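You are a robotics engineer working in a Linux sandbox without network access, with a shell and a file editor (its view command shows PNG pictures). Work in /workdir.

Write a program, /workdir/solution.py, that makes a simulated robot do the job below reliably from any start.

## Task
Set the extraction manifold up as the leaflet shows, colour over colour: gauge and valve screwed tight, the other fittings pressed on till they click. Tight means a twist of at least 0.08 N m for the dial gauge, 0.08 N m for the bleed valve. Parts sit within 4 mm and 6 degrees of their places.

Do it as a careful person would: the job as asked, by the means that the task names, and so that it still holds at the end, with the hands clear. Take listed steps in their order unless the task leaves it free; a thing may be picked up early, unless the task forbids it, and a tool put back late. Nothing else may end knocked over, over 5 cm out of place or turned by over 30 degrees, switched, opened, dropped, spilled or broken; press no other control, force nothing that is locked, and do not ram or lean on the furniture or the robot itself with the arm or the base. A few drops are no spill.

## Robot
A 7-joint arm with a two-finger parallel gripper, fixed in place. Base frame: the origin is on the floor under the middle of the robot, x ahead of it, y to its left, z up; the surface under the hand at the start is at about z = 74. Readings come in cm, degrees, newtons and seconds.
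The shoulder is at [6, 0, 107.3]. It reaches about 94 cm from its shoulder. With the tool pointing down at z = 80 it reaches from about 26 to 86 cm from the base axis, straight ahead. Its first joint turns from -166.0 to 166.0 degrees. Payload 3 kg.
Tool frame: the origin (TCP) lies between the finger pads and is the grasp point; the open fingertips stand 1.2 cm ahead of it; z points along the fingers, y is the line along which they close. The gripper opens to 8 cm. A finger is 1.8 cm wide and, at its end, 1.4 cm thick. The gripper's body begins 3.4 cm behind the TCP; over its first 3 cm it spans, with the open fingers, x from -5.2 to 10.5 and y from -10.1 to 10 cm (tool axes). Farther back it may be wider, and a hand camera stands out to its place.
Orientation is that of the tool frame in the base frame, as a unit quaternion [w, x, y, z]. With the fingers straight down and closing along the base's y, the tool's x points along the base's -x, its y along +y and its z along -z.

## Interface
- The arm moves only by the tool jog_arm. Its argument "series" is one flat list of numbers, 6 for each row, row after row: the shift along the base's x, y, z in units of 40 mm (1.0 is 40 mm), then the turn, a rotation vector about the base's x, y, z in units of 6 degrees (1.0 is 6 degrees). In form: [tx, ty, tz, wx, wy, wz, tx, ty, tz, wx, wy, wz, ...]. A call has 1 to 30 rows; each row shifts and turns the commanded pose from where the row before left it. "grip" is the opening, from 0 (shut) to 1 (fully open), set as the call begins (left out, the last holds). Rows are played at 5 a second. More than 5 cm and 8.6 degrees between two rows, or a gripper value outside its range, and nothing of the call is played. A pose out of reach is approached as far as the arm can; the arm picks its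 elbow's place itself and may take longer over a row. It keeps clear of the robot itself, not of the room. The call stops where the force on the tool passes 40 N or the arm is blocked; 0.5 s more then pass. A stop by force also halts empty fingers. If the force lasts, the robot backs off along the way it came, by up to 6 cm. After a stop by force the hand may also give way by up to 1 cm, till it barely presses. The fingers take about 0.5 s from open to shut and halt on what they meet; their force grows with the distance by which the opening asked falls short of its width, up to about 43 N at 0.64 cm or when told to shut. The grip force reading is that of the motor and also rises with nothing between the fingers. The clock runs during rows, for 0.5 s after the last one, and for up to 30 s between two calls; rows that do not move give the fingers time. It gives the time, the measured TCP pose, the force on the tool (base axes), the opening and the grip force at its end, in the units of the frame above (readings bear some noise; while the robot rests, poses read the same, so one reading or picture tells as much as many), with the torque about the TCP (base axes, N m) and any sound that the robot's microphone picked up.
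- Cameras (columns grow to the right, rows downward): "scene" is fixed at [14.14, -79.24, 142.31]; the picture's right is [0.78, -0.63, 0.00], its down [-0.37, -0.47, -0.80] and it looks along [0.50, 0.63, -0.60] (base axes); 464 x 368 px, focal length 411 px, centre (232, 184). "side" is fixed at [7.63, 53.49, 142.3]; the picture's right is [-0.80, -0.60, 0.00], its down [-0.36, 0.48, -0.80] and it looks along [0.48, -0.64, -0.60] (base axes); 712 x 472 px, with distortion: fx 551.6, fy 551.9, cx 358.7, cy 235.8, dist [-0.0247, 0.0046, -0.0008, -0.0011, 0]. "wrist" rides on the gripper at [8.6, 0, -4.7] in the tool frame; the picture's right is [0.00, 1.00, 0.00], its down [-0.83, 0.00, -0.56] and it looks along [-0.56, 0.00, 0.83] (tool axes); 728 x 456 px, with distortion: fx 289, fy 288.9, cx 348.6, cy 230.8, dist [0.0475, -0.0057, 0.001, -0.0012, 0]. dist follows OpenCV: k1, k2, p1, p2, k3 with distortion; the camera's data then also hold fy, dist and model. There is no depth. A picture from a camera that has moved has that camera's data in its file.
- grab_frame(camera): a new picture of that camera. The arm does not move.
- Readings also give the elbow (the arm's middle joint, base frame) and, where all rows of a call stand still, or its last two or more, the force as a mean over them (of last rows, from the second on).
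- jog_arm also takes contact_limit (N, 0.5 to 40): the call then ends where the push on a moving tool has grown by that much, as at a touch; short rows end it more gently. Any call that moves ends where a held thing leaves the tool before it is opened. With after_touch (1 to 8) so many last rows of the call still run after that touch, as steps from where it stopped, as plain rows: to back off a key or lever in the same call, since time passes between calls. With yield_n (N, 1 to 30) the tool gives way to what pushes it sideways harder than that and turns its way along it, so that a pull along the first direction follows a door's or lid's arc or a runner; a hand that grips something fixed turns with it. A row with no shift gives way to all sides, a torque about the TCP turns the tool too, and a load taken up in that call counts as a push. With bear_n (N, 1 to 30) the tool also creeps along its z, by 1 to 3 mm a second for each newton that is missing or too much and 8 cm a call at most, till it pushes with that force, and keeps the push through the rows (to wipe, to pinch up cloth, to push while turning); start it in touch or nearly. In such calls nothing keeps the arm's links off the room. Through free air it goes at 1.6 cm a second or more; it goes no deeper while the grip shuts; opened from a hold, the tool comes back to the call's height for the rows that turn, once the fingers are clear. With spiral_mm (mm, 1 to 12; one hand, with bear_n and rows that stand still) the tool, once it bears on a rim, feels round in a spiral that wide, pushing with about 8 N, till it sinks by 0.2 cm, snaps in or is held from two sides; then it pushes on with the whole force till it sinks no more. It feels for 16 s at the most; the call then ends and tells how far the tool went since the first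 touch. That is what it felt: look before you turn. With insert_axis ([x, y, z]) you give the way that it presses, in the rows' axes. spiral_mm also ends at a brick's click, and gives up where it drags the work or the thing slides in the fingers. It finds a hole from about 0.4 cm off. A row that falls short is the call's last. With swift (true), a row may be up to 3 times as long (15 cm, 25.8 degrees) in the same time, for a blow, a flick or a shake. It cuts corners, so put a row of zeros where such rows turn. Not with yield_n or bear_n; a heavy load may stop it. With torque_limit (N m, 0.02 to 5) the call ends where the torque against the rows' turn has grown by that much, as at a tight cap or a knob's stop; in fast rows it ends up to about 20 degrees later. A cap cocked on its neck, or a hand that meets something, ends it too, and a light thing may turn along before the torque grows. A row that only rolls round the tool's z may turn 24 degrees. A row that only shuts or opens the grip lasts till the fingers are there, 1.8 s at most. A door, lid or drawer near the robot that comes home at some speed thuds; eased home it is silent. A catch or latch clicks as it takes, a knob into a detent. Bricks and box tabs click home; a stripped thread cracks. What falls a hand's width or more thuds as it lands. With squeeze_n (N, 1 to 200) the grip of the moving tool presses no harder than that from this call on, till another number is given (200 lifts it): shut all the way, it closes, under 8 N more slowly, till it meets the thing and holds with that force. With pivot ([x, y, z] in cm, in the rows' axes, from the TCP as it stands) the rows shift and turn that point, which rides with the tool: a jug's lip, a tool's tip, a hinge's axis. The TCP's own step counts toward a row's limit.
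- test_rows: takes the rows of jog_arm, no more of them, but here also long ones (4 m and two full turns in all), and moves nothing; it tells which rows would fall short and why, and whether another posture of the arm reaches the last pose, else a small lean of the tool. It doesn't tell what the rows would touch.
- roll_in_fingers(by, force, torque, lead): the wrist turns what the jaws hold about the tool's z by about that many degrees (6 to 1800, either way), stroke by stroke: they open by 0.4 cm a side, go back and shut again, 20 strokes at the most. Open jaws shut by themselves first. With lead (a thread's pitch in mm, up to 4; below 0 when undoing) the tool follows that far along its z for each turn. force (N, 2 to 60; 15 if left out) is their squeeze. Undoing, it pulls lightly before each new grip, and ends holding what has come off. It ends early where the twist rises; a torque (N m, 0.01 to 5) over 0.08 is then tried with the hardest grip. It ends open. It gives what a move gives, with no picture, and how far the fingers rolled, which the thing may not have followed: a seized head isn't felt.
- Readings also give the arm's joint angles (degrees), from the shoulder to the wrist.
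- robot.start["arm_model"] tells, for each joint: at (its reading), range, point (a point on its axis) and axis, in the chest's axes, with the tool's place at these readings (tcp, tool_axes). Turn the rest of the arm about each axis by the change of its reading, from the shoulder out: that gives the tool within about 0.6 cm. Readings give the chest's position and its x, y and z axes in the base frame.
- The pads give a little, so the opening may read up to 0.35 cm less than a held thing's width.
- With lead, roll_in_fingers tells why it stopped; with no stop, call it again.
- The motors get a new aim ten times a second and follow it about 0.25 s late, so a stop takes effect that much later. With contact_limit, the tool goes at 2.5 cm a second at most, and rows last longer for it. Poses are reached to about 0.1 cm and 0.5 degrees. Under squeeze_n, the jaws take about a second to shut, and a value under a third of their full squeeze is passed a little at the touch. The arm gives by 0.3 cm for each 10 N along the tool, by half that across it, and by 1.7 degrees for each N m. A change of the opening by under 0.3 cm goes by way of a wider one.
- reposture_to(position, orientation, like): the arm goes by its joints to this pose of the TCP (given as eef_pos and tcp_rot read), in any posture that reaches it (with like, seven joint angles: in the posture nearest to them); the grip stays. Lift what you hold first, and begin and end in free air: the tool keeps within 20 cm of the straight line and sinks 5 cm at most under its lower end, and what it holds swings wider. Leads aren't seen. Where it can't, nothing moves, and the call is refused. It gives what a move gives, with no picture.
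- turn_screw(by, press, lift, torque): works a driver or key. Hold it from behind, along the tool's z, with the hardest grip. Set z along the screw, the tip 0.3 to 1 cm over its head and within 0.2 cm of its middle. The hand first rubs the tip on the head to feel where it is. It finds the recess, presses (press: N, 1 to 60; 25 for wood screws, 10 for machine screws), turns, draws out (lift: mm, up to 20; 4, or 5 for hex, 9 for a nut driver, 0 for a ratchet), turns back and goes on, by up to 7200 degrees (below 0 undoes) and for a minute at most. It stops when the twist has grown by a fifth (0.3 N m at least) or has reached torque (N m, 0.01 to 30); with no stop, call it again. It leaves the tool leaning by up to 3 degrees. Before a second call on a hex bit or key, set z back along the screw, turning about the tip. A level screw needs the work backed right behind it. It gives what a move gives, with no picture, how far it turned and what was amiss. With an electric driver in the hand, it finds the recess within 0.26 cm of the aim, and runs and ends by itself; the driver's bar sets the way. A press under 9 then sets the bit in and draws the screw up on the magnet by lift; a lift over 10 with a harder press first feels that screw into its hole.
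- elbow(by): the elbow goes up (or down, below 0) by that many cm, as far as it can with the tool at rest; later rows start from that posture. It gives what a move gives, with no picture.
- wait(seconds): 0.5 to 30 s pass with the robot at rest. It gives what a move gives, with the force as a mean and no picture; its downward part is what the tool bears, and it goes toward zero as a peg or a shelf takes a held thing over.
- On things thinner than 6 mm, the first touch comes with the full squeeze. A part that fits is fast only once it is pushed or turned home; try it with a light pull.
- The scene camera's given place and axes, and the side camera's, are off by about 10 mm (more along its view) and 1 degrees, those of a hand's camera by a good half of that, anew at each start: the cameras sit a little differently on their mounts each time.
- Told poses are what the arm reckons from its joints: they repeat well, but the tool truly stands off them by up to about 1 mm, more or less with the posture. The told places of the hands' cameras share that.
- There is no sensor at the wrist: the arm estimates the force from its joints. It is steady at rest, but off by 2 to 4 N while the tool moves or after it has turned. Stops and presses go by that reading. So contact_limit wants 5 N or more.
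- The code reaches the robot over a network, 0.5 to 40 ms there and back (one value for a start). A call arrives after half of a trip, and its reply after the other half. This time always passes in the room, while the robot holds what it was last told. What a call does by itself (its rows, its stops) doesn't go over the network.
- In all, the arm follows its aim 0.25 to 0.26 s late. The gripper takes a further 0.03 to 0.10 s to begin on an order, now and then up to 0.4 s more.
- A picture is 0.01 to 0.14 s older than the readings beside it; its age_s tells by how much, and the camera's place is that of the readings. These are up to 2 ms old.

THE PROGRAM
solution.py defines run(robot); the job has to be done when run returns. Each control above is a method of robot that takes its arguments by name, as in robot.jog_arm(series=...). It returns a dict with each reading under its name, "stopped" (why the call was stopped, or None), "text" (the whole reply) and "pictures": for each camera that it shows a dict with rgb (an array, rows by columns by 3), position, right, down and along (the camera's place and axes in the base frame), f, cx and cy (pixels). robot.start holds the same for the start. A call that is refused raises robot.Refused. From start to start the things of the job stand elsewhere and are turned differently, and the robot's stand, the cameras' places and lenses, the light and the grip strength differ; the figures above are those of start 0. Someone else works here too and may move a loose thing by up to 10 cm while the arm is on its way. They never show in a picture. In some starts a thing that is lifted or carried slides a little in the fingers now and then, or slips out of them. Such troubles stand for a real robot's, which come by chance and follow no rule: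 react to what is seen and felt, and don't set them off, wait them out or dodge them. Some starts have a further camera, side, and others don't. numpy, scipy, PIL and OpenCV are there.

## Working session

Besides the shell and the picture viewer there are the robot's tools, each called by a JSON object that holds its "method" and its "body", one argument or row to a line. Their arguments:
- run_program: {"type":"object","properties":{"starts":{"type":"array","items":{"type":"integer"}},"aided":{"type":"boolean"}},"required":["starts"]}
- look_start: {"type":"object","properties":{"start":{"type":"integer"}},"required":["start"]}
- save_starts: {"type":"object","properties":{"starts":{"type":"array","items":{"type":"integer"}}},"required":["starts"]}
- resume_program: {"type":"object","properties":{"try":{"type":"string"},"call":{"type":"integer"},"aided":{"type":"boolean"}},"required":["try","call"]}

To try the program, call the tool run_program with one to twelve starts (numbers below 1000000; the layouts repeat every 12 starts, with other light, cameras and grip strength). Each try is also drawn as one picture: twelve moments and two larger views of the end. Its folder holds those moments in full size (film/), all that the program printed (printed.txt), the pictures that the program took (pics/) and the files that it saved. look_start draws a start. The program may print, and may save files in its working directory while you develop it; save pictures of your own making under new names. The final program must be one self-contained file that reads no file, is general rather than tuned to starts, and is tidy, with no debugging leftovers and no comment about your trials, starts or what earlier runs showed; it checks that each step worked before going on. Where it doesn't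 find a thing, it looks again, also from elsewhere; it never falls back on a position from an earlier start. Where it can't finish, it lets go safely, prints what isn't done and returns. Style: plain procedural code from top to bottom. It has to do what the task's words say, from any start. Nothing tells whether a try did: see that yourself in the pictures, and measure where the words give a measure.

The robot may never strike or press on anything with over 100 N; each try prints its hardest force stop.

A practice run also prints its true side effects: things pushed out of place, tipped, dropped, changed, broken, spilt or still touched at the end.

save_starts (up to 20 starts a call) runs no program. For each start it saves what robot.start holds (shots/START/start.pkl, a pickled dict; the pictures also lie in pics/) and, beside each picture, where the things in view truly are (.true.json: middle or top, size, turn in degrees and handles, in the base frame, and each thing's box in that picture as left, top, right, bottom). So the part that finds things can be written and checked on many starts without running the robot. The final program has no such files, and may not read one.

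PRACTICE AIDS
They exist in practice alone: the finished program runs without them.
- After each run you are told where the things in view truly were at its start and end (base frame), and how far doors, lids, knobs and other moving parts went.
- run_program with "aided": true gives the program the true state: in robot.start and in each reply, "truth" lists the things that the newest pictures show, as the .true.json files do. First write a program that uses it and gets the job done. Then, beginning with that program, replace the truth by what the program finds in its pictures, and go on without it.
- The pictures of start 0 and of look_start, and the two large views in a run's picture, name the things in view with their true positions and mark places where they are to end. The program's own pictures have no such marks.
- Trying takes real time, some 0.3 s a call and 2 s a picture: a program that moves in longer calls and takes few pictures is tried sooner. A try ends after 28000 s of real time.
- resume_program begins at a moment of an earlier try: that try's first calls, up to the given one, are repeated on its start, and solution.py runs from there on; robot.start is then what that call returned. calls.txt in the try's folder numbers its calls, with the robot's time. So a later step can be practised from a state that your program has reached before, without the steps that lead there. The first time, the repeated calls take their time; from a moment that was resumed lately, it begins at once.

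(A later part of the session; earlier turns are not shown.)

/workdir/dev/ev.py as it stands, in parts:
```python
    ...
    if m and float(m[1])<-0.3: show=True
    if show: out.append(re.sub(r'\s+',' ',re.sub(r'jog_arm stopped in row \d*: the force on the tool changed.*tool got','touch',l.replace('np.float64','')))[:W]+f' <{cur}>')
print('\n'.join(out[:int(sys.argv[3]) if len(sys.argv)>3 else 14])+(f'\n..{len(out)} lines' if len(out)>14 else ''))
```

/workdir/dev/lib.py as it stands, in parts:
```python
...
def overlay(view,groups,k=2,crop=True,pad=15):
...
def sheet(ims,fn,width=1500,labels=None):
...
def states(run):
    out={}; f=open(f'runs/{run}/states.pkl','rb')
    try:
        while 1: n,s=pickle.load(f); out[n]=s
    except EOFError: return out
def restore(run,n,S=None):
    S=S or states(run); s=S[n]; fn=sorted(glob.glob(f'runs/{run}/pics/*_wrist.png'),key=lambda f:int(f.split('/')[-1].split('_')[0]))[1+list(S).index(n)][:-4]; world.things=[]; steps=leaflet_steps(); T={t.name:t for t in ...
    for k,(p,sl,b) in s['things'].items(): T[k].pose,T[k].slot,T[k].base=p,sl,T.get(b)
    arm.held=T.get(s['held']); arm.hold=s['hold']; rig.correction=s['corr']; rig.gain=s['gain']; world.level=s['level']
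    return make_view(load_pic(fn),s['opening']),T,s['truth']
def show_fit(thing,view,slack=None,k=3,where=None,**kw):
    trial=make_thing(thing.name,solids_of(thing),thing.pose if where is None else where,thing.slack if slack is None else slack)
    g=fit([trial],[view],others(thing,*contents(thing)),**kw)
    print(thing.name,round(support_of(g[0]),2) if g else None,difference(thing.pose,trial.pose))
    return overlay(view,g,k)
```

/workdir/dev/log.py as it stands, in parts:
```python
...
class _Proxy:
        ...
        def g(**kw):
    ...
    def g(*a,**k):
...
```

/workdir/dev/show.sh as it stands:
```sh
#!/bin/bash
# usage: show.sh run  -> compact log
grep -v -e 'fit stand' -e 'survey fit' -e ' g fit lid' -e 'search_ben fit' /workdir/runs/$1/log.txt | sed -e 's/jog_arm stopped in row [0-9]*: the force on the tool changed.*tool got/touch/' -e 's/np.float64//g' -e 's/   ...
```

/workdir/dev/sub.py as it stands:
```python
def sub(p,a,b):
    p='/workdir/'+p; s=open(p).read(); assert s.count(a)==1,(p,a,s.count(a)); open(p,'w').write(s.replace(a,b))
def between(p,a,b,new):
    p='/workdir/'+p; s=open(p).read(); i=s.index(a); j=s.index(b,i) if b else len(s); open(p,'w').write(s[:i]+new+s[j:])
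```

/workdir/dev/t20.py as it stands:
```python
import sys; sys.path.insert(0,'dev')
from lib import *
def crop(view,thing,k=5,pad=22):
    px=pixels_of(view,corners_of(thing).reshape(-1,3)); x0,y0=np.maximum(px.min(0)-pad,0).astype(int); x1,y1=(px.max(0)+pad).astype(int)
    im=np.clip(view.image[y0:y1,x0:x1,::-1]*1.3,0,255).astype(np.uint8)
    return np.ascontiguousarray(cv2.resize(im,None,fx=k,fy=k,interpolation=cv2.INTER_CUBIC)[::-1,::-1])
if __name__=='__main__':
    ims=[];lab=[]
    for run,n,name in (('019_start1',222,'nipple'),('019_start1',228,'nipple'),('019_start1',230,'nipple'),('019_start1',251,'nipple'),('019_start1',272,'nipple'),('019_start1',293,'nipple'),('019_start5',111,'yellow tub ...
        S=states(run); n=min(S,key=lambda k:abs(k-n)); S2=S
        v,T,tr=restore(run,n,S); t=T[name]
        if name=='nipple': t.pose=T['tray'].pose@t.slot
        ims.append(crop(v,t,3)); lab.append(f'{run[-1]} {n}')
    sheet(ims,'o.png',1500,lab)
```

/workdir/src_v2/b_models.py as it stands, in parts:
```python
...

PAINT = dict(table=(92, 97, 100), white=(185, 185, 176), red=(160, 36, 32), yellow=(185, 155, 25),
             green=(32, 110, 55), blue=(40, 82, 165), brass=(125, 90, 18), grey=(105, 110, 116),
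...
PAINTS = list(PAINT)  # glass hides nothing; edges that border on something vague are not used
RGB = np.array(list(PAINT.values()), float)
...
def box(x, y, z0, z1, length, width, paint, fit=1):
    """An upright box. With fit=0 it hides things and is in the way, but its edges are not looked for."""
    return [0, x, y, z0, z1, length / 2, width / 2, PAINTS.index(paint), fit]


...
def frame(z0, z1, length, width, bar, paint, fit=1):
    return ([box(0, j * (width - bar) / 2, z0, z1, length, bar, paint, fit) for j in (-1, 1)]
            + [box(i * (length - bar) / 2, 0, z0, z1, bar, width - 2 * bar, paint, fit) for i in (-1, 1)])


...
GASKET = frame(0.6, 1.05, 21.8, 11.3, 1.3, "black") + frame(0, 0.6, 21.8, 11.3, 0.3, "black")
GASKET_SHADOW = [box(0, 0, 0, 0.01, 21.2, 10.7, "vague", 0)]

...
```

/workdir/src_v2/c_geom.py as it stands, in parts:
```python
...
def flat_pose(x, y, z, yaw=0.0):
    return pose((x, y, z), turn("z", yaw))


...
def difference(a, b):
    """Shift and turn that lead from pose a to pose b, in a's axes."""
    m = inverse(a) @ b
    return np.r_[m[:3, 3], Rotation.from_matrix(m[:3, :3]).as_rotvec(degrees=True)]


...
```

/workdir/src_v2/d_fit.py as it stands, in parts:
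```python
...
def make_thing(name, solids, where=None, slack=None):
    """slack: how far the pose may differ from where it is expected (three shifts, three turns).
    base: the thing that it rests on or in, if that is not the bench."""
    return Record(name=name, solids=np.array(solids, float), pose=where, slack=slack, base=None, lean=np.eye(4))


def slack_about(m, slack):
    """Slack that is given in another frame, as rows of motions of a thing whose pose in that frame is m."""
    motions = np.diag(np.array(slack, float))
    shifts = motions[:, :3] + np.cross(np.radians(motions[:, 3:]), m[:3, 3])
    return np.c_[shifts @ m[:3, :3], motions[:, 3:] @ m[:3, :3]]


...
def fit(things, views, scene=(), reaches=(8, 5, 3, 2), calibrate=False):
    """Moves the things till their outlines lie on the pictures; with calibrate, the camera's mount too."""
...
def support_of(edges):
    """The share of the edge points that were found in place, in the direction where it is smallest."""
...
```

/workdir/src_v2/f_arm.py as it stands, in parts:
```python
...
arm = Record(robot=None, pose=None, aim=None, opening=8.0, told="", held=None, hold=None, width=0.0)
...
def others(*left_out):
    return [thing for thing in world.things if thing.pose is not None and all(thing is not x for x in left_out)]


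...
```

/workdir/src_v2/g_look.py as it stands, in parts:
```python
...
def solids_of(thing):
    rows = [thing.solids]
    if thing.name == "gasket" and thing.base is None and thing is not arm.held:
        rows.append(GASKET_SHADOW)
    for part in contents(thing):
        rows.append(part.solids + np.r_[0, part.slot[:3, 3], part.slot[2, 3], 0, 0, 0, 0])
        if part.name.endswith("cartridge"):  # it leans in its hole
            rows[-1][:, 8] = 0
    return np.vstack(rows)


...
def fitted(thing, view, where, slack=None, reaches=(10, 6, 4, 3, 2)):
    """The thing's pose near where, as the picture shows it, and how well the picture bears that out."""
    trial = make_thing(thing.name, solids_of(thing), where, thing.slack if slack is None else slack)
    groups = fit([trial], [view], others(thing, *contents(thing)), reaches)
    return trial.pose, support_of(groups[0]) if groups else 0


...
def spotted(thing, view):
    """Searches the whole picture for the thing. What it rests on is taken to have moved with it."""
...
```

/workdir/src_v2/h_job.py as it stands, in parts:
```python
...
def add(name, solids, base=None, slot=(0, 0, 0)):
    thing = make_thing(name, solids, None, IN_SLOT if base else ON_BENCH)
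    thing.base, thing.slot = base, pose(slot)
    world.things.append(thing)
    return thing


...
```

{"method": "resume_program", "body": {
  "try": "022_start12",
  "call": 285,
  "aided": true
}}

```text
start 12: the program ran to its end; ended at 699 s after 99 calls; force stops 0; side effects: none; picture: runs/023_start12/film.png
truly, at the start (base frame, cm): manifold tank middle [61.6, -10.1, 79.7], turned -110.0 degrees; collection rack middle [69.9, 18.8, 78.9], turned -88.0 degrees; tank gasket middle [56.4, 15.0, 74.5], turned -99.0 degrees; manifold lid middle [70.5, -36.2, 77.0], turned -108.0 degrees; red banded tube middle [85.6, 14.4, 78.9], turned -101.0 degrees; yellow banded tube middle [87.2, 23.1, 78.9], turned -101.0 degrees; green banded tube middle [84.8, 10.1, 78.9], turned -101.0 degrees; blue banded tube middle [86.4, 18.7, 78.9], turned -101.0 degrees; dial gauge middle [55.3, -33.6, 77.1], turned -113.0 degrees; bleed valve middle [52.3, -40.8, 76.9], turned -113.0 degrees; hose nipple middle [50.6, -44.8, 77.4], turned -113.0 degrees; port stopper middle [43.9, -46.8, 76.5], turned -113.0 degrees; port stopper middle [48.9, -48.9, 76.5], turned -113.0 degrees; red stopcock middle [48.6, -34.5, 77.2], turned -113.0 degrees; yellow stopcock middle [45.2, -42.6, 77.2], turned -113.0 degrees; green stopcock middle [50.3, -30.4, 77.2], turned -113.0 degrees
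truly, at the end (base frame, cm): manifold tank middle [61.6, -10.1, 79.7], turned -110.0 degrees; collection rack middle [61.8, -10.0, 79.9], turned -110.0 degrees; tank gasket middle [61.7, -10.1, 85.3], turned -110.0 degrees; manifold lid middle [61.6, -10.1, 86.3], turned -110.0 degrees; red banded tube middle [61.5, -4.9, 79.7], turned -110.0 degrees; yellow banded tube middle [60.5, -7.9, 79.7], turned -110.0 degrees; green banded tube middle [59.4, -10.7, 79.7], turned -110.0 degrees; blue banded tube middle [58.4, -13.8, 79.7], turned -110.0 degrees; dial gauge middle [66.6, -4.3, 89.0], turned -103.0 degrees; bleed valve middle [63.1, -14.2, 88.8], turned -102.0 degrees; hose nipple middle [61.4, -19.0, 89.3], turned -110.0 degrees; port stopper middle [62.4, -1.9, 88.4], turned 161.0 degrees; port stopper middle [57.0, -17.0, 88.4], turned -110.0 degrees; red stopcock middle [60.9, -4.8, 89.1], turned -110.0 degrees; yellow stopcock middle [59.8, -7.8, 89.1], turned -108.0 degrees; green stopcock middle [50.3, -30.4, 77.2], turned -113.0 degrees
```

```bash
cd /workdir && dev/show.sh 023_start12 900 | sed -e 's/array//g' | grep -v TEXT | cut -c1-700
```

```text
[286|611] grasp heading 103 lean 0 room 1.09 (0, 0.3)
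[288|615] still_ther fit red stopcock 1.00 d [-0.01 0.01 -0. 0.17 0.01 0. ] err [-0.03 -0.19 0.04] yaw 0.3 tilt 0.1/0
[290|621] still_ther fit red stopcock 0.79 d [-0. 0. -0.01 0.12 -0.07 0. ] err [-0.03 -0.18 0.01] yaw 0.3 tilt 0.2/0
[293|625] before ([48.6, -34.5, 77.2], -113.0, 0) (([ 0.6, -1.7, 0.3]), ([0.12, 0.2 , 0.05]))
[296|628] width 2.24 ([48.6, -34.5, 77.2], -113.0, 1) (([ 0.6, -1.4, 0.5]), ([0.1 , 0.24, 0.02]))
[298|629] run fit red stopcock 0.96 d [ 0.01 -0.08 0.05 0. -0.02 0.91] err [-0.07 -0.23 -0. ] yaw 1.2 tilt 0.2/1
[299|629] lifted ([48.6, -34.5, 80.2], -113.0, 1) 2.24
[303|633] stays fit lid 0.89 d [-0.02 0.06 -0.06 -0.01 -0.06 -0.04] err [-0.03 0.07 -0.03] yaw 0.5 tilt 0.2/0
[305|636] bring fit red stopcock 0.96 d [ 0.02 -0.08 0.05 0. -0.2 0.66] err [-0.12 -0.16 0.05] yaw 0.1 tilt 0.2/1
[305|636] stays fit lid 0.73 d [ 0.01 0.01 0.02 -0.04 0.05 0.1 ] err [-0.02 0.08 -0.02] yaw 0.6 tilt 0.3/0
[307|640] jog_arm None ['heard: snap'] F [-3.3, 0.1, 11.5] w 2.26 []
[307|640] sink -0.02 lateral [-0.05 0.06]
[309|641] h -0.0165919486800874 True ([60.9, -4.8, 89.1], -109.0, 1) (([-2.9, 0.1, 11.3]), ([ 0.01, 0.21, -0.02]))
[313|643] turned 0 ([60.9, -4.8, 89.1], -108.0, 0) ([61.6, -10.1, 86.3], -110.0, 0) (([-1.5, 1.9, 10.5]), ([-0.05, 0.17, -0.43])) 2.24
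[317|645] turned 1 ([60.9, -4.8, 89.1], -108.0, 0) ([61.6, -10.1, 86.3], -109.0, 0) (([-1.9, 5.8, 11.2]), ([ 0.05, 0.05, -0.49])) 2.24
[321|647] turned 2 ([60.9, -4.8, 89.1], -108.0, 1) ([61.6, -10.1, 86.3], -109.0, 0) (([-2.1, 7.1, 10. ]), ([-0.18, -0.03, -0.29])) 2.27
[325|649] turned 3 ([60.9, -4.8, 89.1], -109.0, 0) ([61.6, -10.1, 86.3], -109.0, 0) (([-0.5, 7.2, 9.5]), ([-0.25, -0.06, -0.13])) 2.26
[329|651] turned 4 ([60.9, -4.8, 89.1], -109.0, 0) ([61.6, -10.1, 86.3], -109.0, 0) (([0.1, 4.9, 9.6]), ([-0.22, 0.01, -0.1 ])) 2.21
[333|653] turned 5 ([60.9, -4.8, 89.1], -109.0, 0) ([61.6, -10.2, 86.3], -110.0, 0) (([0.2, 6.9, 9.8]), ([-0.22, 0.07, 0.14])) 2.1
[336|656] released ([60.9, -4.8, 89.1], -109.0, 0)
[336|656] grasp heading 111 lean 0 room 1.09 (0, (0.10654212027056786))
[338|659] still_ther fit yellow stopcock 0.73 d [-0.01 -0.01 -0. 0.01 0.05 -0. ] err [-0.05 -0.18 0.04] yaw 0.4 tilt 0.1/0
[340|665] still_ther fit yellow stopcock 0.92 d [-0.02 0.01 -0.01 0.15 -0.1 0. ] err [-0.05 -0.18 0.06] yaw 0.4 tilt 0.0/0
[343|669] before ([45.2, -42.6, 77.2], -113.0, 0) (([ 0.4, -0.6, -1. ]), ([ 0.21, 0.2 , -0.09]))
[346|671] width 2.26 ([45.2, -42.6, 77.2], -113.0, 0) (([ 0.4, -0.6, -1.1]), ([ 0.25, 0.18, -0.07]))
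[348|672] run fit yellow stopcock 0.49 d [ 0. -0.05 0.26 0. -0.13 -0.37] err [ 0.02 -0.14 0.14] yaw 0.1 tilt 0.0/0
[348|672] run fit yellow stopcock 0.00 d [ 0. -0.05 0. 0. 0.01 -0.01] err [ 0.03 -0.14 -0.62] yaw 0.5 tilt 0.1/0
[348|672] run fit yellow stopcock 0.00 d [0. 0. 0. 0. 0. 0.] err [ 0.03 -0.09 -1.12] yaw 0.5 tilt 0.1/0
[348|672] run fit yellow stopcock 0.49 d [ 0.01 -0.05 -0.24 0. -0.12 -0.41] err [ 0.03 -0.14 0.15] yaw 0.1 tilt 0.0/0
[349|672] lifted ([45.1, -42.6, 80.2], -113.0, 0) 2.26
[353|677] stays fit lid 0.89 d [ 0.01 0.06 -0. -0.01 0.03 -0.09] err [-0.07 0.01 -0.02] yaw 0.5 tilt 0.3/0
[355|680] bring fit yellow stopcock 0.48 d [-0.02 -0.07 0. 0. 0.05 0.81] err [ 0.02 -0.18 0.13] yaw 1.3 tilt 0.1/0
[355|680] bring fit yellow stopcock 0.12 d [ 0. -0.07 -0.01 -0. -0.06 -0. ] err [ 0.03 -0.18 -0.38] yaw 0.5 tilt 0.2/0
[355|680] bring fit yellow stopcock 0.01 d [-0. -0.09 0.2 0. -0.02 0.03] err [ 0.03 -0.2 -0.67] yaw 0.5 tilt 0.2/0
[355|680] bring fit yellow stopcock 0.01 d [ 0. -0.07 -0.05 0. 0.02 -0.04] err [ 0.03 -0.18 0.58] yaw 0.4 tilt 0.2/0
[355|680] stays fit lid 0.63 d [-0.04 -0.01 0. 0. -0.03 0.02] err [-0.1 -0.01 -0.01] yaw 0.5 tilt 0.3/0
[358|684] at 0.8 False ([59.8, -7.7, 89.7], -110.0, 0) [0.5 0.3 0.1]
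[361|685] at 0.6 False ([59.8, -7.7, 89.6], -110.0, 0) [ 1.2 -1. 1.7]
[364|687] at 0.5 False ([59.8, -7.8, 89.5], -110.0, 0) [ 1. -0.2 0. ]
[366|688] let go ([59.9, -7.8, 89.2], -114.0, 0) False
[367|690] w 2.27
[370|692] at 0.4 False ([59.8, -7.8, 89.2], -108.0, 3) [ 0.4 -0.8 1.5]
[371|693] jog_arm None ['heard: snap'] F [0.6, -1.0, 2.3] w 2.26 []
[373|694] at 0.3 True ([59.8, -7.8, 89.1], -108.0, 2) [ 0.4 -0.5 2.1]
[376|696] at 0.2 False ([59.8, -7.8, 89.1], -108.0, 2) [ 0.4 -0.6 1.9]
[380|699] {'stopped': None, 'text': 'every row is in reach', 'every row is in reach': '', 'truth': [{'name': 'manifold tank', 'centre': [61.6, -10.1, 79.7], 'size': [21.0, 10.5, 11.5], 'yaw': -110.0, 'tilt': 0, 'foot_top_z': [74.0, 85.5]}, {'name': 'collection rack', 'centre': [61.8, -10.0, 79.9], 'size': [18.7, 8.2, 9.8], 'yaw': -110.0, 'tilt': 0, 'foot_top_z': [75.0, 84.8]}, {'name': 'tank gasket', 'centre': [61.7, -10.1, 85.3], 'size': [21.8, 11.3, 1.1], 'yaw': -110.0, 'tilt': 0, 'foot_top_z': [84.8, 85.9]}, {'name': 'manifold lid', 'centre': [61.6, -10.1, 86.3], 'size': [21.4, 10.9, 6.0], 'yaw': -110.0, 'tilt': 0, 'foot_top_z': [83.3, 89.3]}, {'name': 'red banded tube', 'centre': [61.5, 
[381|699] {'stopped': None, 'text': 'every row is in reach', 'every row is in reach': '', 'truth': [{'name': 'manifold tank', 'centre': [61.6, -10.1, 79.7], 'size': [21.0, 10.5, 11.5], 'yaw': -110.0, 'tilt': 0, 'foot_top_z': [74.0, 85.5]}, {'name': 'collection rack', 'centre': [61.8, -10.0, 79.9], 'size': [18.7, 8.2, 9.8], 'yaw': -110.0, 'tilt': 0, 'foot_top_z': [75.0, 84.8]}, {'name': 'tank gasket', 'centre': [61.7, -10.1, 85.3], 'size': [21.8, 11.3, 1.1], 'yaw': -110.0, 'tilt': 0, 'foot_top_z': [84.8, 85.9]}, {'name': 'manifold lid', 'centre': [61.6, -10.1, 86.3], 'size': [21.4, 10.9, 6.0], 'yaw': -110.0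, 'tilt': 0, 'foot_top_z': [83.3, 89.3]}, {'name': 'red banded tube', 'centre': [61.5, 
[382|699] {'stopped': None, 'text': 'every row is in reach', 'every row is in reach': '', 'truth': [{'name': 'manifold tank', 'centre': [61.6, -10.1, 79.7], 'size': [21.0, 10.5, 11.5], 'yaw': -110.0, 'tilt': 0, 'foot_top_z': [74.0, 85.5]}, {'name': 'collection rack', 'centre': [61.8, -10.0, 79.9], 'size': [18.7, 8.2, 9.8], 'yaw': -110.0, 'tilt': 0, 'foot_top_z': [75.0, 84.8]}, {'name': 'tank gasket', 'centre': [61.7, -10.1, 85.3], 'size': [21.8, 11.3, 1.1], 'yaw': -110.0, 'tilt': 0, 'foot_top_z': [84.8, 85.9]}, {'name': 'manifold lid', 'centre': [61.6, -10.1, 86.3], 'size': [21.4, 10.9, 6.0], 'yaw': -110.0, 'tilt': 0, 'foot_top_z': [83.3, 89.3]}, {'name': 'red banded tube', 'centre': [61.5, 
[383|699] {'stopped': None, 'text': 'every row is in reach', 'every row is in reach': '', 'truth': [{'name': 'manifold tank', 'centre': [61.6, -10.1, 79.7], 'size': [21.0, 10.5, 11.5], 'yaw': -110.0, 'tilt': 0, 'foot_top_z': [74.0, 85.5]}, {'name': 'collection rack', 'centre': [61.8, -10.0, 79.9], 'size': [18.7, 8.2, 9.8], 'yaw': -110.0, 'tilt': 0, 'foot_top_z': [75.0, 84.8]}, {'name': 'tank gasket', 'centre': [61.7, -10.1, 85.3], 'size': [21.8, 11.3, 1.1], 'yaw': -110.0, 'tilt': 0, 'foot_top_z': [84.8, 85.9]}, {'name': 'manifold lid', 'centre': [61.6, -10.1, 86.3], 'size': [21.4, 10.9, 6.0], 'yaw': -110.0, 'tilt': 0, 'foot_top_z': [83.3, 89.3]}, {'name': 'red banded tube', 'centre': [61.5, 
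[384|699] {'stopped': None, 'text': 'would fall short: row 8, 9, 10, 11, 12, 13 (row 8: the arm is stretched; short by 2.5 cm and 7.0 degrees; no clear posture reaches the last pose from here)', 'would fall short': 'row 8, 9, 10, 11, 12, 13 (row 8: the arm is stretched; short by 2.5 cm and 7.0 degrees; no clear posture reaches the last pose from here)', 'truth': [{'name': 'manifold tank', 'centre': [61.6, -10.1, 79.7], 'size': [21.0, 10.5, 11.5], 'yaw': -110.0, 'tilt': 0, 'foot_top_z': [74.0, 85.5]}, {'name': 'collection rack', 'centre': [61.8, -10.0, 79.9], 'size': [18.7, 8.2, 9.8], 'yaw': -110.0, 'tilt': 0, 'foot_top_z': [75.0, 84.8]}, {'name': 'tank gasket', 'centre': [61.7, -10.1, 85.3],
```

```bash
cd /workdir && grep -n 'mount' runs/022_start13/log.txt | cut -c1-50 | tr '\n' ' ' && python3 - <<'E'
import sys; sys.path.insert(0,'dev')
from lib import *
from t20 import crop
ims=[];lab=[]
for run in ('022_start13','022_start16'):
    S=states(run); done=set()
    for n,s in S.items():
        h=s['held']
        if h in('red tube','nipple','yellow stopcock','red cartridge') and (h,) not in done:
            done.add((h,)); v,T,tr=restore(run,n,S); ims.append(crop(v,T[h],2,30)); lab.append(f'{n}')
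    for want in ('nipple','green tube'):
        ns=[n for n,s in S.items() if s['held']==want][0]; ks=list(S); n=ks[ks.index(ns)-2]
        v,T,tr=restore(run,n,S); ims.append(crop(v,T[want],3,22)); lab.append(f'{n}')
sheet(ims,'o.png',1500,lab)
E
```

```text
34:[22|44] mount rack 46:[44|82] mount red tube 58:[64|109] mount green tube 70:[85|138] mount blue tube 82:[105|167] mount yellow tube 94:[125|195] mount gasket 114:[154|241] mount lid 126:[183|286] mount gauge 141:[204|409] mount valve 156:[225|524] mount nipple 169:[246|554] mount left stopper 181:[267|588] mount right stopper 198:[283|617]  ! mount right stopper the right sto 199:[283|617] mount red stopcock 212:[304|647] mount yellow stopcock 231:[325|677] mount green stopcock 244:[346|704] mount blue stopcock 262:[368|732] mount red cartridge 277:[389|761] mount yellow cartridge 289:[410|796] mount green cartridge 301:[431|831] mount blue cartridge 
```

View /workdir/o.png

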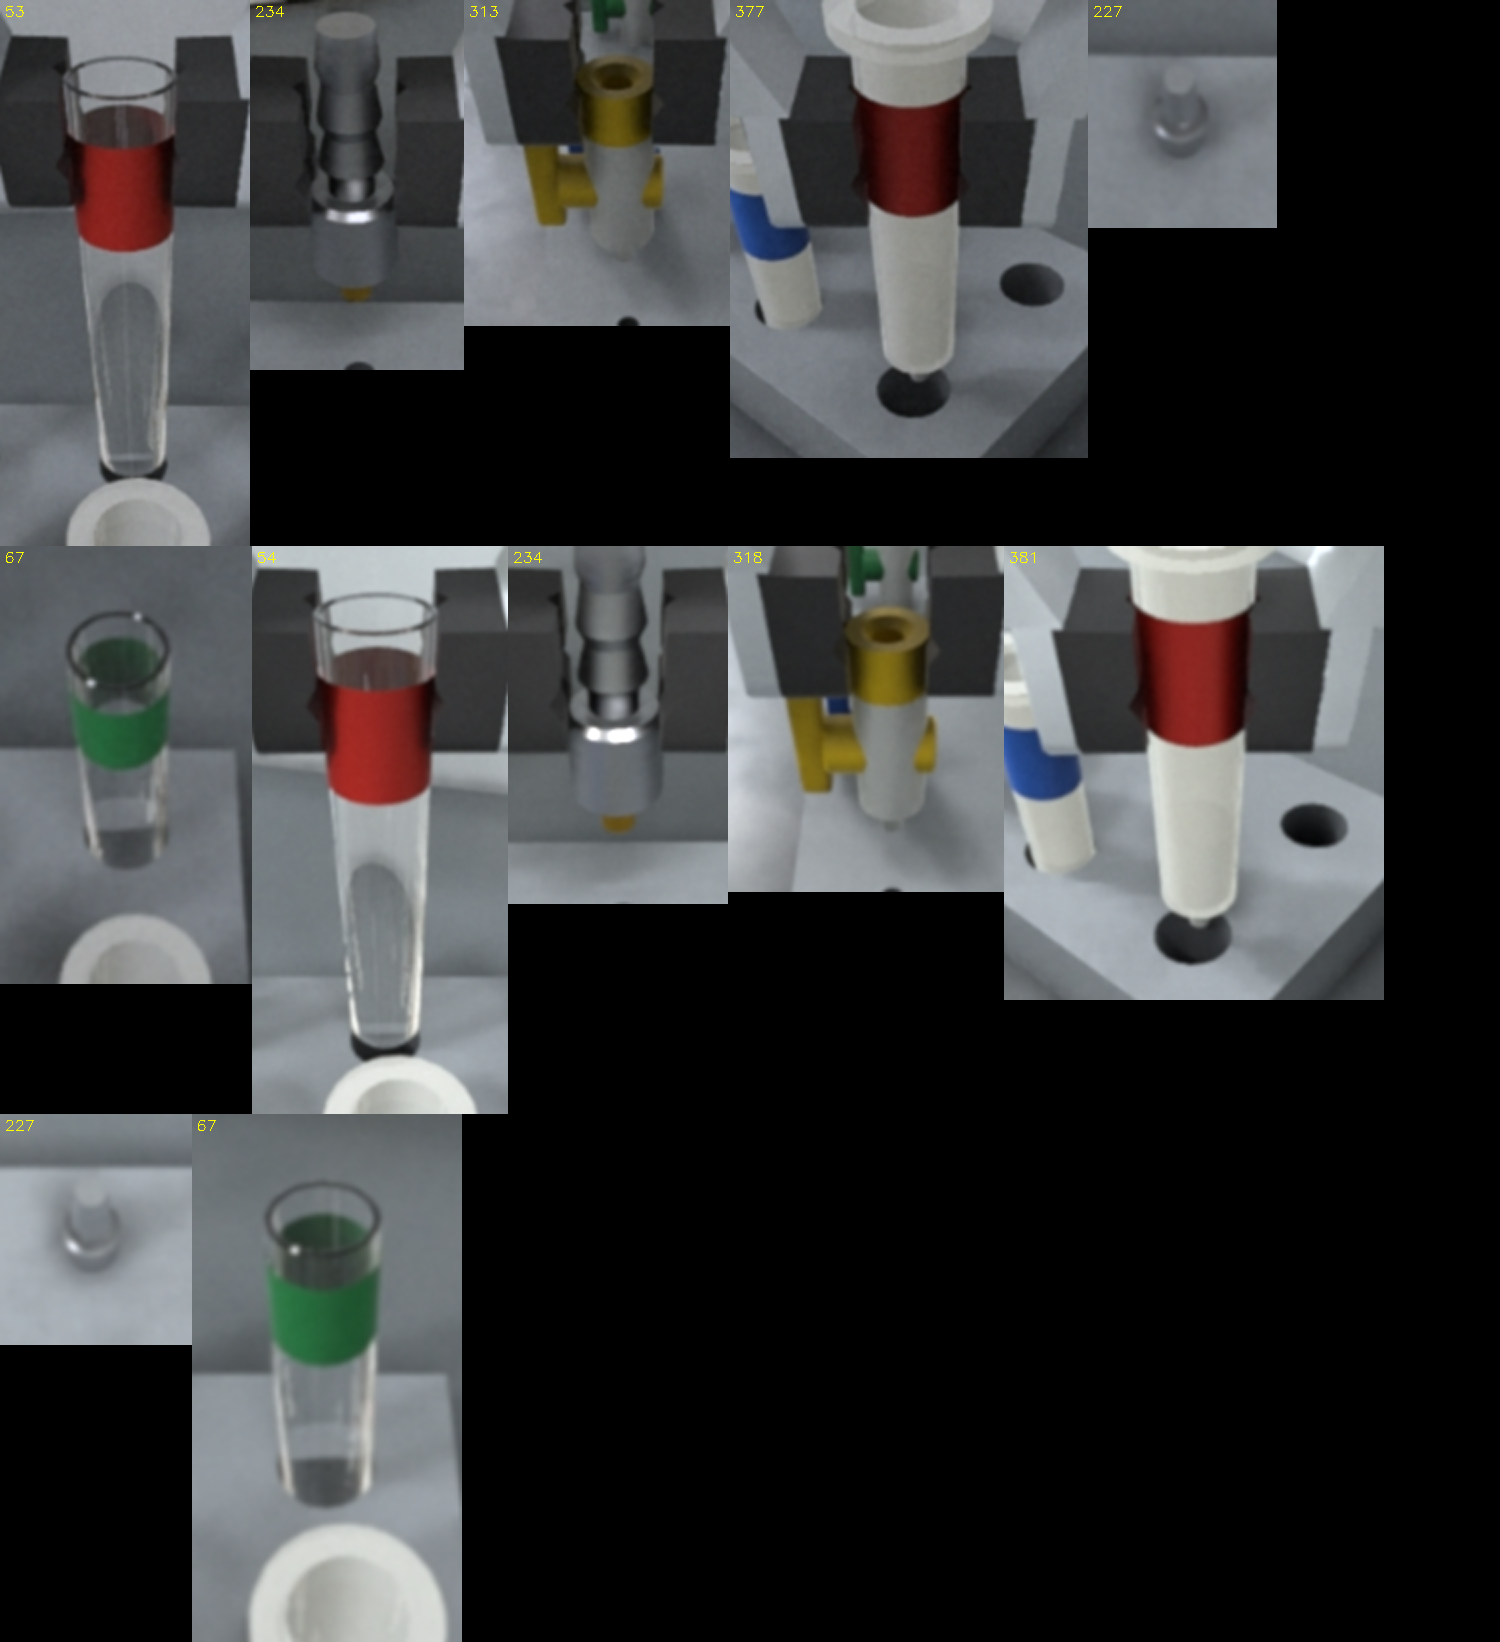

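```bash
cd /workdir && python3 - <<'E'
import sys; sys.path.insert(0,'dev')
from lib import *
ims=[];lab=[]
for run,n in (('022_start17',127),('022_start17',129),('022_start18',125),('022_start13',128)):
    S=states(run); v,T,tr=restore(run,n,S); t=T['gasket']; g=tr['gasket'][0]
    t.pose=flat_pose(*g['centre'][:2],74,g['yaw'])
    trial=make_thing('gasket',solids_of(t),t.pose,t.slack); gr=fit([trial],[v],others(t),(4,3,2)); print(support_of(gr[0]))
    ims.append(overlay(v,gr,1,crop=False)); lab.append(f'{run} {n}')
sheet(ims,'o.png',1460,lab)
E
```

```text
0.3923398023460234
0.7097173620163646
0.22199242382822917
0.3566663918685157
```

View /workdir/o.png

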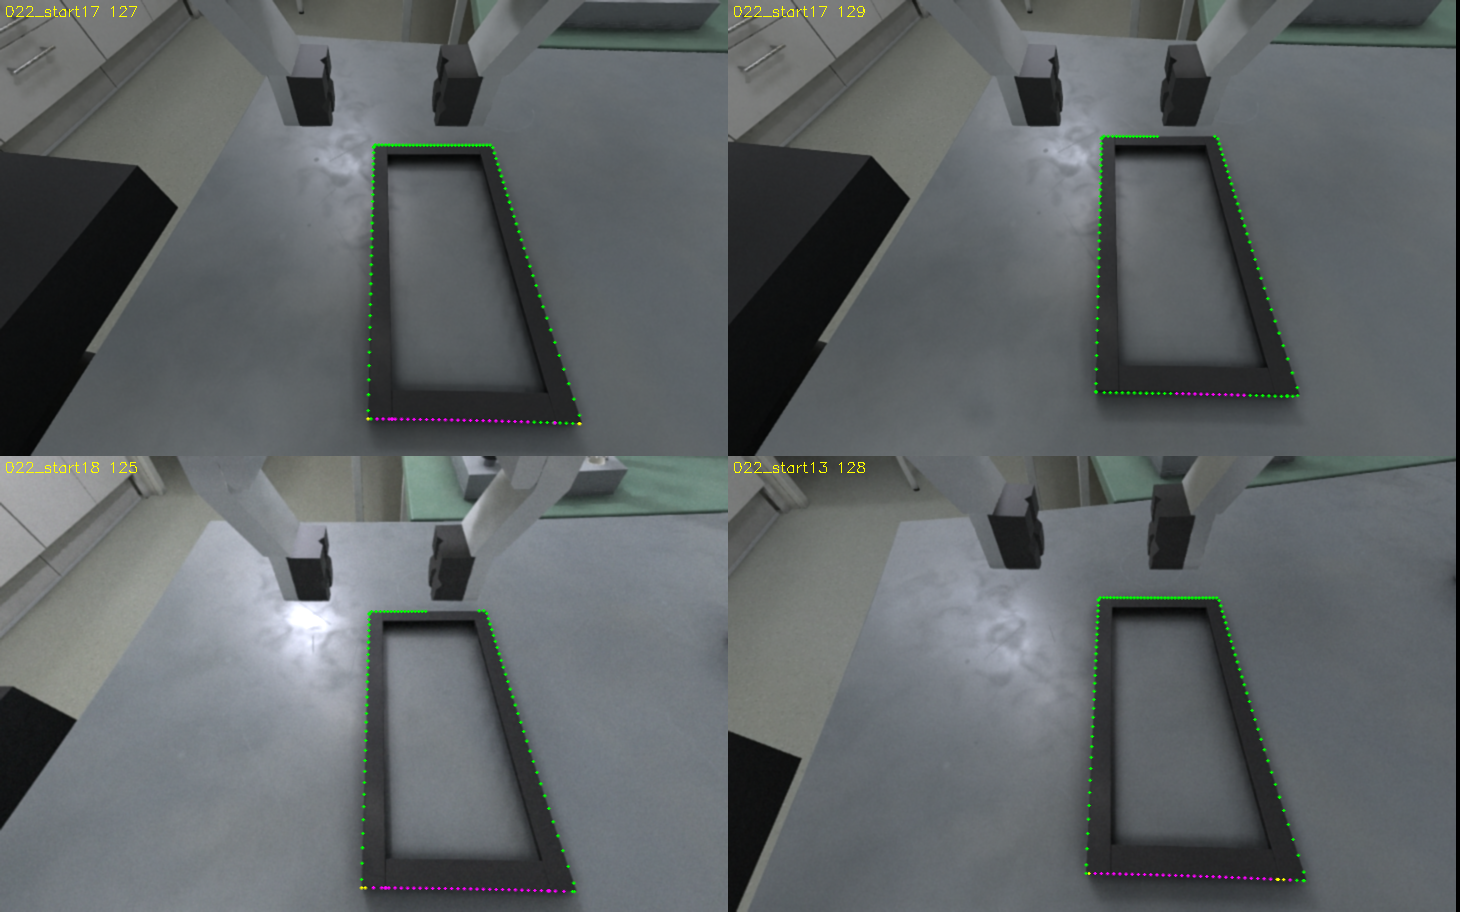

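```bash
cd /workdir && python3 - <<'E'
import sys; sys.path.insert(0,'dev')
from sub import *
sub('src/b_models.py','''GASKET_SHADOW = [box(0, 0, 0, 0.01, 21.2, 10.7, "vague", 0)]''','''LYING_GASKET = GASKET[:4] + frame(0, 0.6, 21.8, 11.3, 0.3, "black", 0) + frame(0, 0.01, 21.2, 10.7, 1.3, "vague", 0)''')
sub('src/g_look.py','''    rows = [thing.solids]
    if thing.name == "gasket" and thing.base is None and thing is not arm.held:
        rows.append(GASKET_SHADOW)
''','''    if thing.name == "gasket" and thing.base is None and thing is not arm.held:
        return np.array(LYING_GASKET)  # its lower edges are lost in its shadow
    rows = [thing.solids]
''')
E
cat > dev/t27.py <<'E'
import sys; sys.path.insert(0,'dev')
from lib import *
for s in range(12,24):
    run=f'022_start{s}'; S=states(run); ks=list(S); first=[n for n in ks if S[n]['held']=='gasket'][0]; i=ks.index(first); out=[]
    for n in ks[i-3:i]+ks[7:10]:
        v,T,tr=restore(run,n,S); t=T['gasket']
        if 'gasket' not in tr: continue
        g=tr['gasket'][0]; true=flat_pose(*g['centre'][:2],74,g['yaw']); t.pose=true
        p,sup=fitted(t,v,true); d=difference(true,p); ok=spotted(t,v); d2=difference(true,t.pose)
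        out.append(f'{sup:.2f} {d[0]:+.2f} {d[1]:+.2f} {"S" if ok else "-"}{np.linalg.norm(d2[:2]):.1f}')
    print(s,' | '.join(out))
E
python3 dev/t27.py
```

```text
12 0.27 -0.14 -0.02 -0.0 | 1.00 -0.02 +0.02 S0.0 | 1.00 -0.02 +0.05 -0.0 | 0.91 -0.17 +0.40 -0.0 | 0.87 -0.07 -0.01 S0.1 | 0.98 -0.13 +0.02 S0.1
13 0.36 +0.10 -0.01 -0.0 | 0.98 +0.03 -0.03 S0.0 | 1.00 +0.08 -0.02 -0.0 | 0.00 +0.00 +0.00 -0.0 | 0.97 +0.05 +0.36 -0.0 | 0.98 +0.04 -0.03 S0.0
14 0.88 -0.06 +0.02 -0.0 | 0.95 +0.01 +0.05 S0.1 | 1.00 -0.03 +0.06 -0.0 | 0.33 -0.08 +0.01 -0.0 | 0.71 +0.05 +0.09 S0.1 | 0.98 -0.02 +0.01 S0.0
15 0.00 +0.00 +0.00 -0.0 | 0.66 +0.04 +0.04 S1.3 | 1.00 +0.04 +0.02 -0.0 | 0.00 +0.00 +0.00 -0.0 | 0.00 +0.00 +0.00 -0.0 | 1.00 +0.00 -0.01 S0.0
16 1.00 -0.02 +0.03 -0.0 | 0.66 +0.03 +0.05 S1.3 | 0.91 -0.02 +0.05 -0.0 | 0.75 -0.09 -0.30 -0.0 | 1.00 -0.03 +0.04 -0.0 | 0.98 +0.02 -0.02 S0.0
17 1.00 -0.01 -0.03 S0.0 | 0.56 -0.00 -0.03 S1.2 | 1.00 -0.06 -0.03 -0.0 | 0.00 +0.00 +0.00 -0.0 | 0.85 -0.02 +0.35 -0.0 | 0.98 -0.05 -0.09 S0.1
18 0.22 -0.01 +0.01 -0.0 | 0.98 -0.06 -0.04 S0.1 | 1.00 -0.02 +0.02 -0.0 | 0.43 +0.04 +0.31 -0.0 | 0.64 +0.00 +0.42 -0.0 | 0.98 -0.05 -0.01 S0.1
19 0.91 -0.13 +0.06 -0.0 | 0.81 -0.01 -0.01 S1.3 | 1.00 -0.00 -0.02 -0.0 | 0.73 -0.19 +0.44 -0.0 | 0.75 -0.07 +0.00 S0.1 | 0.98 -0.04 -0.04 S0.1
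20 0.92 -0.04 +0.07 S0.1 | 1.00 +0.00 +0.05 S0.0 | 0.83 -0.03 +0.07 -0.0 | 1.00 -0.17 +0.09 -0.0 | 0.91 -0.00 -0.01 S0.0 | 0.98 -0.01 -0.00 S0.0
21 0.96 +0.18 +0.01 -0.0 | 1.00 +0.21 +0.05 S0.2 | 0.96 +0.26 +0.03 -0.0 | 1.00 +0.33 +0.00 -0.0 | 0.94 +0.24 +0.07 S0.2 | 0.98 +0.16 -0.00 S0.2
22 0.47 -0.03 -0.14 -0.0 | 1.00 -0.03 +0.02 S0.0 | 1.00 -0.05 +0.02 -0.0 | 0.67 +0.02 +0.27 -0.0 | 0.88 +0.02 +0.30 S0.3 | 0.98 -0.04 -0.08 S0.1
23 0.93 +0.02 +0.01 -0.0 | 1.00 +0.14 +0.00 S0.1 | 1.00 +0.08 +0.00 -0.0 | 0.97 +0.13 -0.01 -0.0 | 0.95 +0.14 -0.05 S0.1 | 0.97 +0.17 -0.08 S0.2
```

```bash
cd /workdir && python3 - <<'E'
import sys; sys.path.insert(0,'dev')
from lib import *
ims=[];lab=[]
run='022_start17'; S=states(run); ks=list(S); i=ks.index([n for n in ks if S[n]['held']=='gasket'][0])
v,T,tr=restore(run,ks[i-2],S); t=T['gasket']; g=tr['gasket'][0]; t.pose=flat_pose(*g['centre'][:2],74,g['yaw']); ims.append(show_fit(t,v,k=1)); lab.append('g')
S=states('023_start12'); fs=sorted(glob.glob('runs/023_start12/pics/*_wrist.png'),key=lambda f:int(f.split('/')[-1].split('_')[0])); print(len(fs),len(S))
for n in (298,305,348,355):
    v,T,tr=restore('023_start12',n,S); t=arm.held; ims.append(show_fit(t,v,slack_about(arm.hold,(0.06,0.1,0.1,0.05,2,3)),k=3,reaches=(4,3,2))); lab.append(n)
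sheet(ims,'o.png',1500,lab)
E
```

```text
gasket 0.52 [-0.006 -0.027  0.026 -0.002 -0.016  0.19 ]
40 39
red stopcock 0.96 [-0.    -0.085  0.046  0.002  0.01   1.108]
red stopcock 0.96 [ 0.005 -0.082  0.041  0.002 -0.127  0.91 ]
yellow stopcock 0.02 [ 0.003 -0.047 -0.003  0.     0.007 -0.434]
yellow stopcock 0.51 [-0.018 -0.065  0.003  0.002  0.053  0.855]
```

View /workdir/o.png

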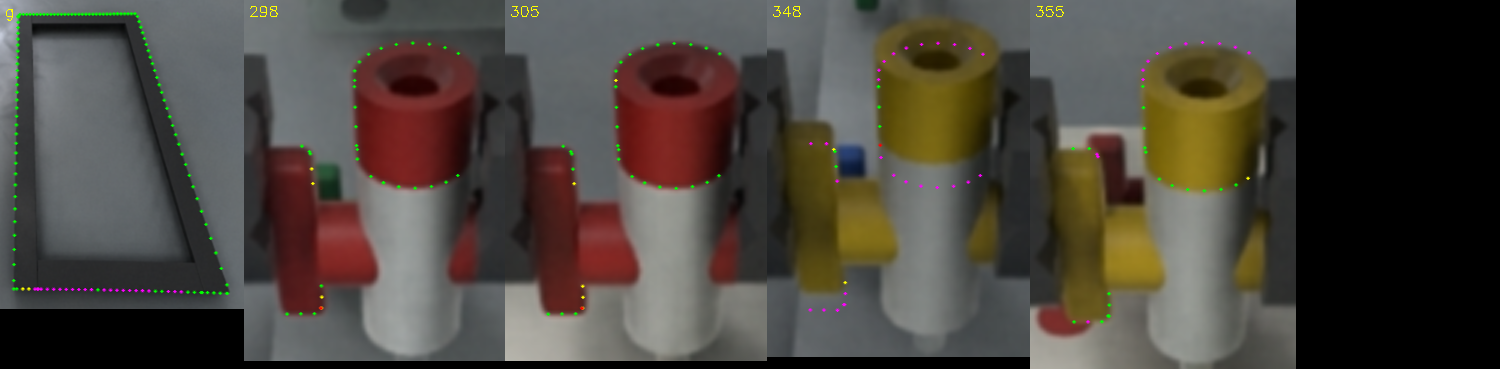

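```bash
cd /workdir && python3 - <<'E'
import sys; sys.path.insert(0,'dev')
from sub import *
sub('src/b_models.py','frame(0, 0.01, 21.2, 10.7, 1.3, "vague", 0)','frame(0, 0.01, 21.2, 10.7, 0.95, "vague", 0)')
E
python3 dev/t27.py; grep -h -A9 'mount gauge\|mount valve' runs/022_start1[2-8]/log.txt | grep sink | tr '\n' ' ' | cut -c1-600;  grep -h -A14 'mount gauge\|mount valve' runs/022_start1[2-8]/log.txt | grep sink | awk '{print $3}' | tr '\n' ' '
cat > dev/t28.py <<'E'
import sys; sys.path.insert(0,'dev')
import lib
from lib import *
for yel in ((185,155,25),(160,130,22),(140,112,20)):
    RGB[PAINTS.index('yellow')]=yel; res={}
    for s in (12,14,16,18,20,22):
        run=f'022_start{s}'; S=states(run); ks=list(S)
        for name in ('yellow stopcock','yellow tube','yellow cartridge'):
            h=[n for n in ks if S[n]['held']==name]; i=ks.index(h[0])
            for tag,n in (('slot',ks[i-1]),('hand',h[0]),('hand',h[-1])):
                v,T,tr=restore(run,n,S); t=T[name]
                p,sup=fitted(t,v,t.pose,slack_about(arm.hold,(0.06,0.1,0.4,0.05,2,3)) if tag=='hand' else None); res.setdefault((name,tag),[]).append(sup)
    print(yel,{k[0][7:11]+k[1]:(round(np.mean(v),2),round(min(v),2)) for k,v in res.items()})
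E
python3 dev/t28.py | sed 's/np.float64//g'
```

```text
12 0.27 -0.14 -0.02 -0.0 | 0.66 -0.02 +0.02 S0.0 | 0.68 -0.02 +0.05 -0.0 | 0.58 -0.17 -0.07 -0.0 | 0.54 -0.07 -0.01 -0.0 | 0.94 -0.14 +0.02 S0.1
13 0.38 +0.09 -0.01 -0.0 | 0.97 +0.05 -0.04 S0.0 | 0.48 +0.09 -0.02 -0.0 | 0.00 +0.00 +0.00 -0.0 | 0.49 +0.06 -0.04 -0.0 | 0.93 +0.05 -0.04 S0.0
14 0.88 -0.06 +0.02 -0.0 | 0.72 +0.00 +0.05 S0.1 | 0.40 +0.01 +0.06 -0.0 | 0.67 -0.08 +0.00 -0.0 | 0.73 +0.03 +0.09 S0.1 | 0.97 -0.02 +0.01 S0.0
15 0.00 +0.00 +0.00 -0.0 | 0.68 +0.03 +0.04 S0.1 | 0.81 +0.04 +0.03 -0.0 | 0.00 +0.00 +0.00 -0.0 | 0.00 +0.00 +0.00 -0.0 | 0.62 -0.00 +0.01 S0.0
16 0.96 -0.02 +0.03 -0.0 | 0.71 +0.01 +0.05 -0.0 | 0.89 -0.02 +0.05 -0.0 | 0.75 -0.09 -0.30 -0.0 | 0.79 -0.03 +0.04 -0.0 | 0.95 +0.02 -0.02 S0.0
17 0.85 -0.02 -0.02 S0.0 | 0.60 -0.03 -0.02 S0.0 | 0.84 -0.07 -0.02 -0.0 | 0.00 +0.00 +0.00 -0.0 | 0.63 -0.02 +0.35 -0.0 | 0.96 -0.07 -0.08 S0.1
18 0.40 -0.01 +0.01 -0.0 | 0.98 -0.05 -0.05 S0.1 | 0.77 -0.02 +0.02 -0.0 | 0.13 +0.02 -0.10 -0.0 | 0.56 -0.02 +0.42 -0.0 | 0.98 -0.03 -0.02 S0.0
19 0.88 -0.13 +0.06 -0.0 | 0.61 -0.01 -0.01 S0.0 | 0.69 -0.00 -0.02 -0.0 | 0.69 -0.20 +0.44 -0.0 | 0.50 -0.07 +0.00 -0.0 | 0.98 -0.05 -0.03 S0.1
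20 0.90 -0.02 +0.05 S0.1 | 0.88 +0.01 +0.05 S0.1 | 0.84 +0.03 +0.07 -0.0 | 0.94 -0.16 +0.08 -0.0 | 0.58 -0.01 -0.01 S0.0 | 0.98 -0.03 +0.01 S0.0
21 0.92 +0.18 +0.01 -0.0 | 0.88 +0.21 +0.05 S0.2 | 0.84 +0.23 +0.04 -0.0 | 1.00 +0.33 +0.00 -0.0 | 0.63 +0.24 +0.07 S0.2 | 0.98 +0.15 +0.01 S0.1
22 0.35 -0.03 -0.14 -0.0 | 0.72 -0.04 +0.02 S0.0 | 0.70 -0.03 +0.02 -0.0 | 0.66 +0.02 +0.27 -0.0 | 0.75 +0.02 +0.36 S0.4 | 0.98 -0.05 -0.08 S0.1
23 1.00 +0.02 +0.01 -0.0 | 0.86 +0.15 +0.01 S0.1 | 0.82 +0.12 +0.01 -0.0 | 0.81 +0.10 +0.01 -0.0 | 0.66 +0.14 -0.05 S0.4 | 0.96 +0.14 -0.06 S0.1
[197|303]   sink 0.28 lateral [ 0.   -0.02] [201|306]   sink 0.38 lateral [-0.08 -0.01] [199|300]   sink 0.24 lateral [-0.03 -0.  ] [235|443]   sink 0.33 lateral [0.01 0.08] [219|423]   sink 0.23 lateral [-0.02  0.05] 
0.28 0.34 0.44 0.39 0.32 0.31 0.38 0.31 0.24 0.5 0.46 0.33 0.27 0.23 (185, 155, 25) {'stopslot': ((0.84), (0.65)), 'stophand': ((0.42), (0.14)), 'tubeslot': ((0.82), (0.75)), 'tubehand': ((0.71), (0.61)), 'cartslot': ((0.95), (0.88)), 'carthand': ((0.81), (0.61))}
(160, 130, 22) {'stopslot': ((0.78), (0.65)), 'stophand': ((0.66), (0.43)), 'tubeslot': ((0.82), (0.74)), 'tubehand': ((0.81), (0.63)), 'cartslot': ((0.97), (0.93)), 'carthand': ((0.81), (0.61))}
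(140, 112, 20) {'stopslot': ((0.62), (0.51)), 'stophand': ((0.77), (0.48)), 'tubeslot': ((0.7), (0.49)), 'tubehand': ((0.8), (0.63)), 'cartslot': ((0.94), (0.87)), 'carthand': ((0.81), (0.61))}
```

```bash
cd /workdir && sed -i 's/yellow=(185, 155, 25)/yellow=(160, 130, 22)/' src/b_models.py && for w in 1.1 1.2; do sed -i -E "s/frame\(0, 0.01, 21.2, 10.7, [0-9.]+, /frame(0, 0.01, 21.2, 10.7, $w, /" src/b_models.py; echo $w; python3 dev/t27.py | awk -F'|' '{print $2,$3,$6}' | awk '{printf "%s %s %s %s; ", $1,$4,$5,$9}'; echo; done
```

```text
1.1
1.00 S0.0 0.70 0.96; 0.97 S0.0 0.50 0.93; 0.95 S0.1 1.00 0.97; 0.66 S0.1 0.81 0.66; 0.66 S1.3 0.90 0.98; 0.62 S1.2 0.86 0.98; 0.98 S0.1 0.89 0.98; 0.81 S1.3 0.81 0.98; 0.91 S0.1 0.85 0.98; 0.92 S0.2 0.86 0.98; 0.81 S0.0 0.72 0.98; 0.92 S0.1 0.91 0.97; 
1.2
1.00 S0.0 1.00 0.98; 0.97 S0.0 1.00 0.93; 0.95 S0.1 1.00 0.98; 0.66 S1.3 1.00 0.66; 0.66 S1.3 0.91 0.98; 0.56 S1.2 1.00 0.98; 0.98 S0.1 1.00 0.98; 0.81 S1.3 1.00 0.98; 1.00 S0.0 0.88 0.98; 1.00 S0.2 0.87 0.98; 1.00 S0.0 0.77 0.98; 1.00 S0.1 0.94 0.97; 
```

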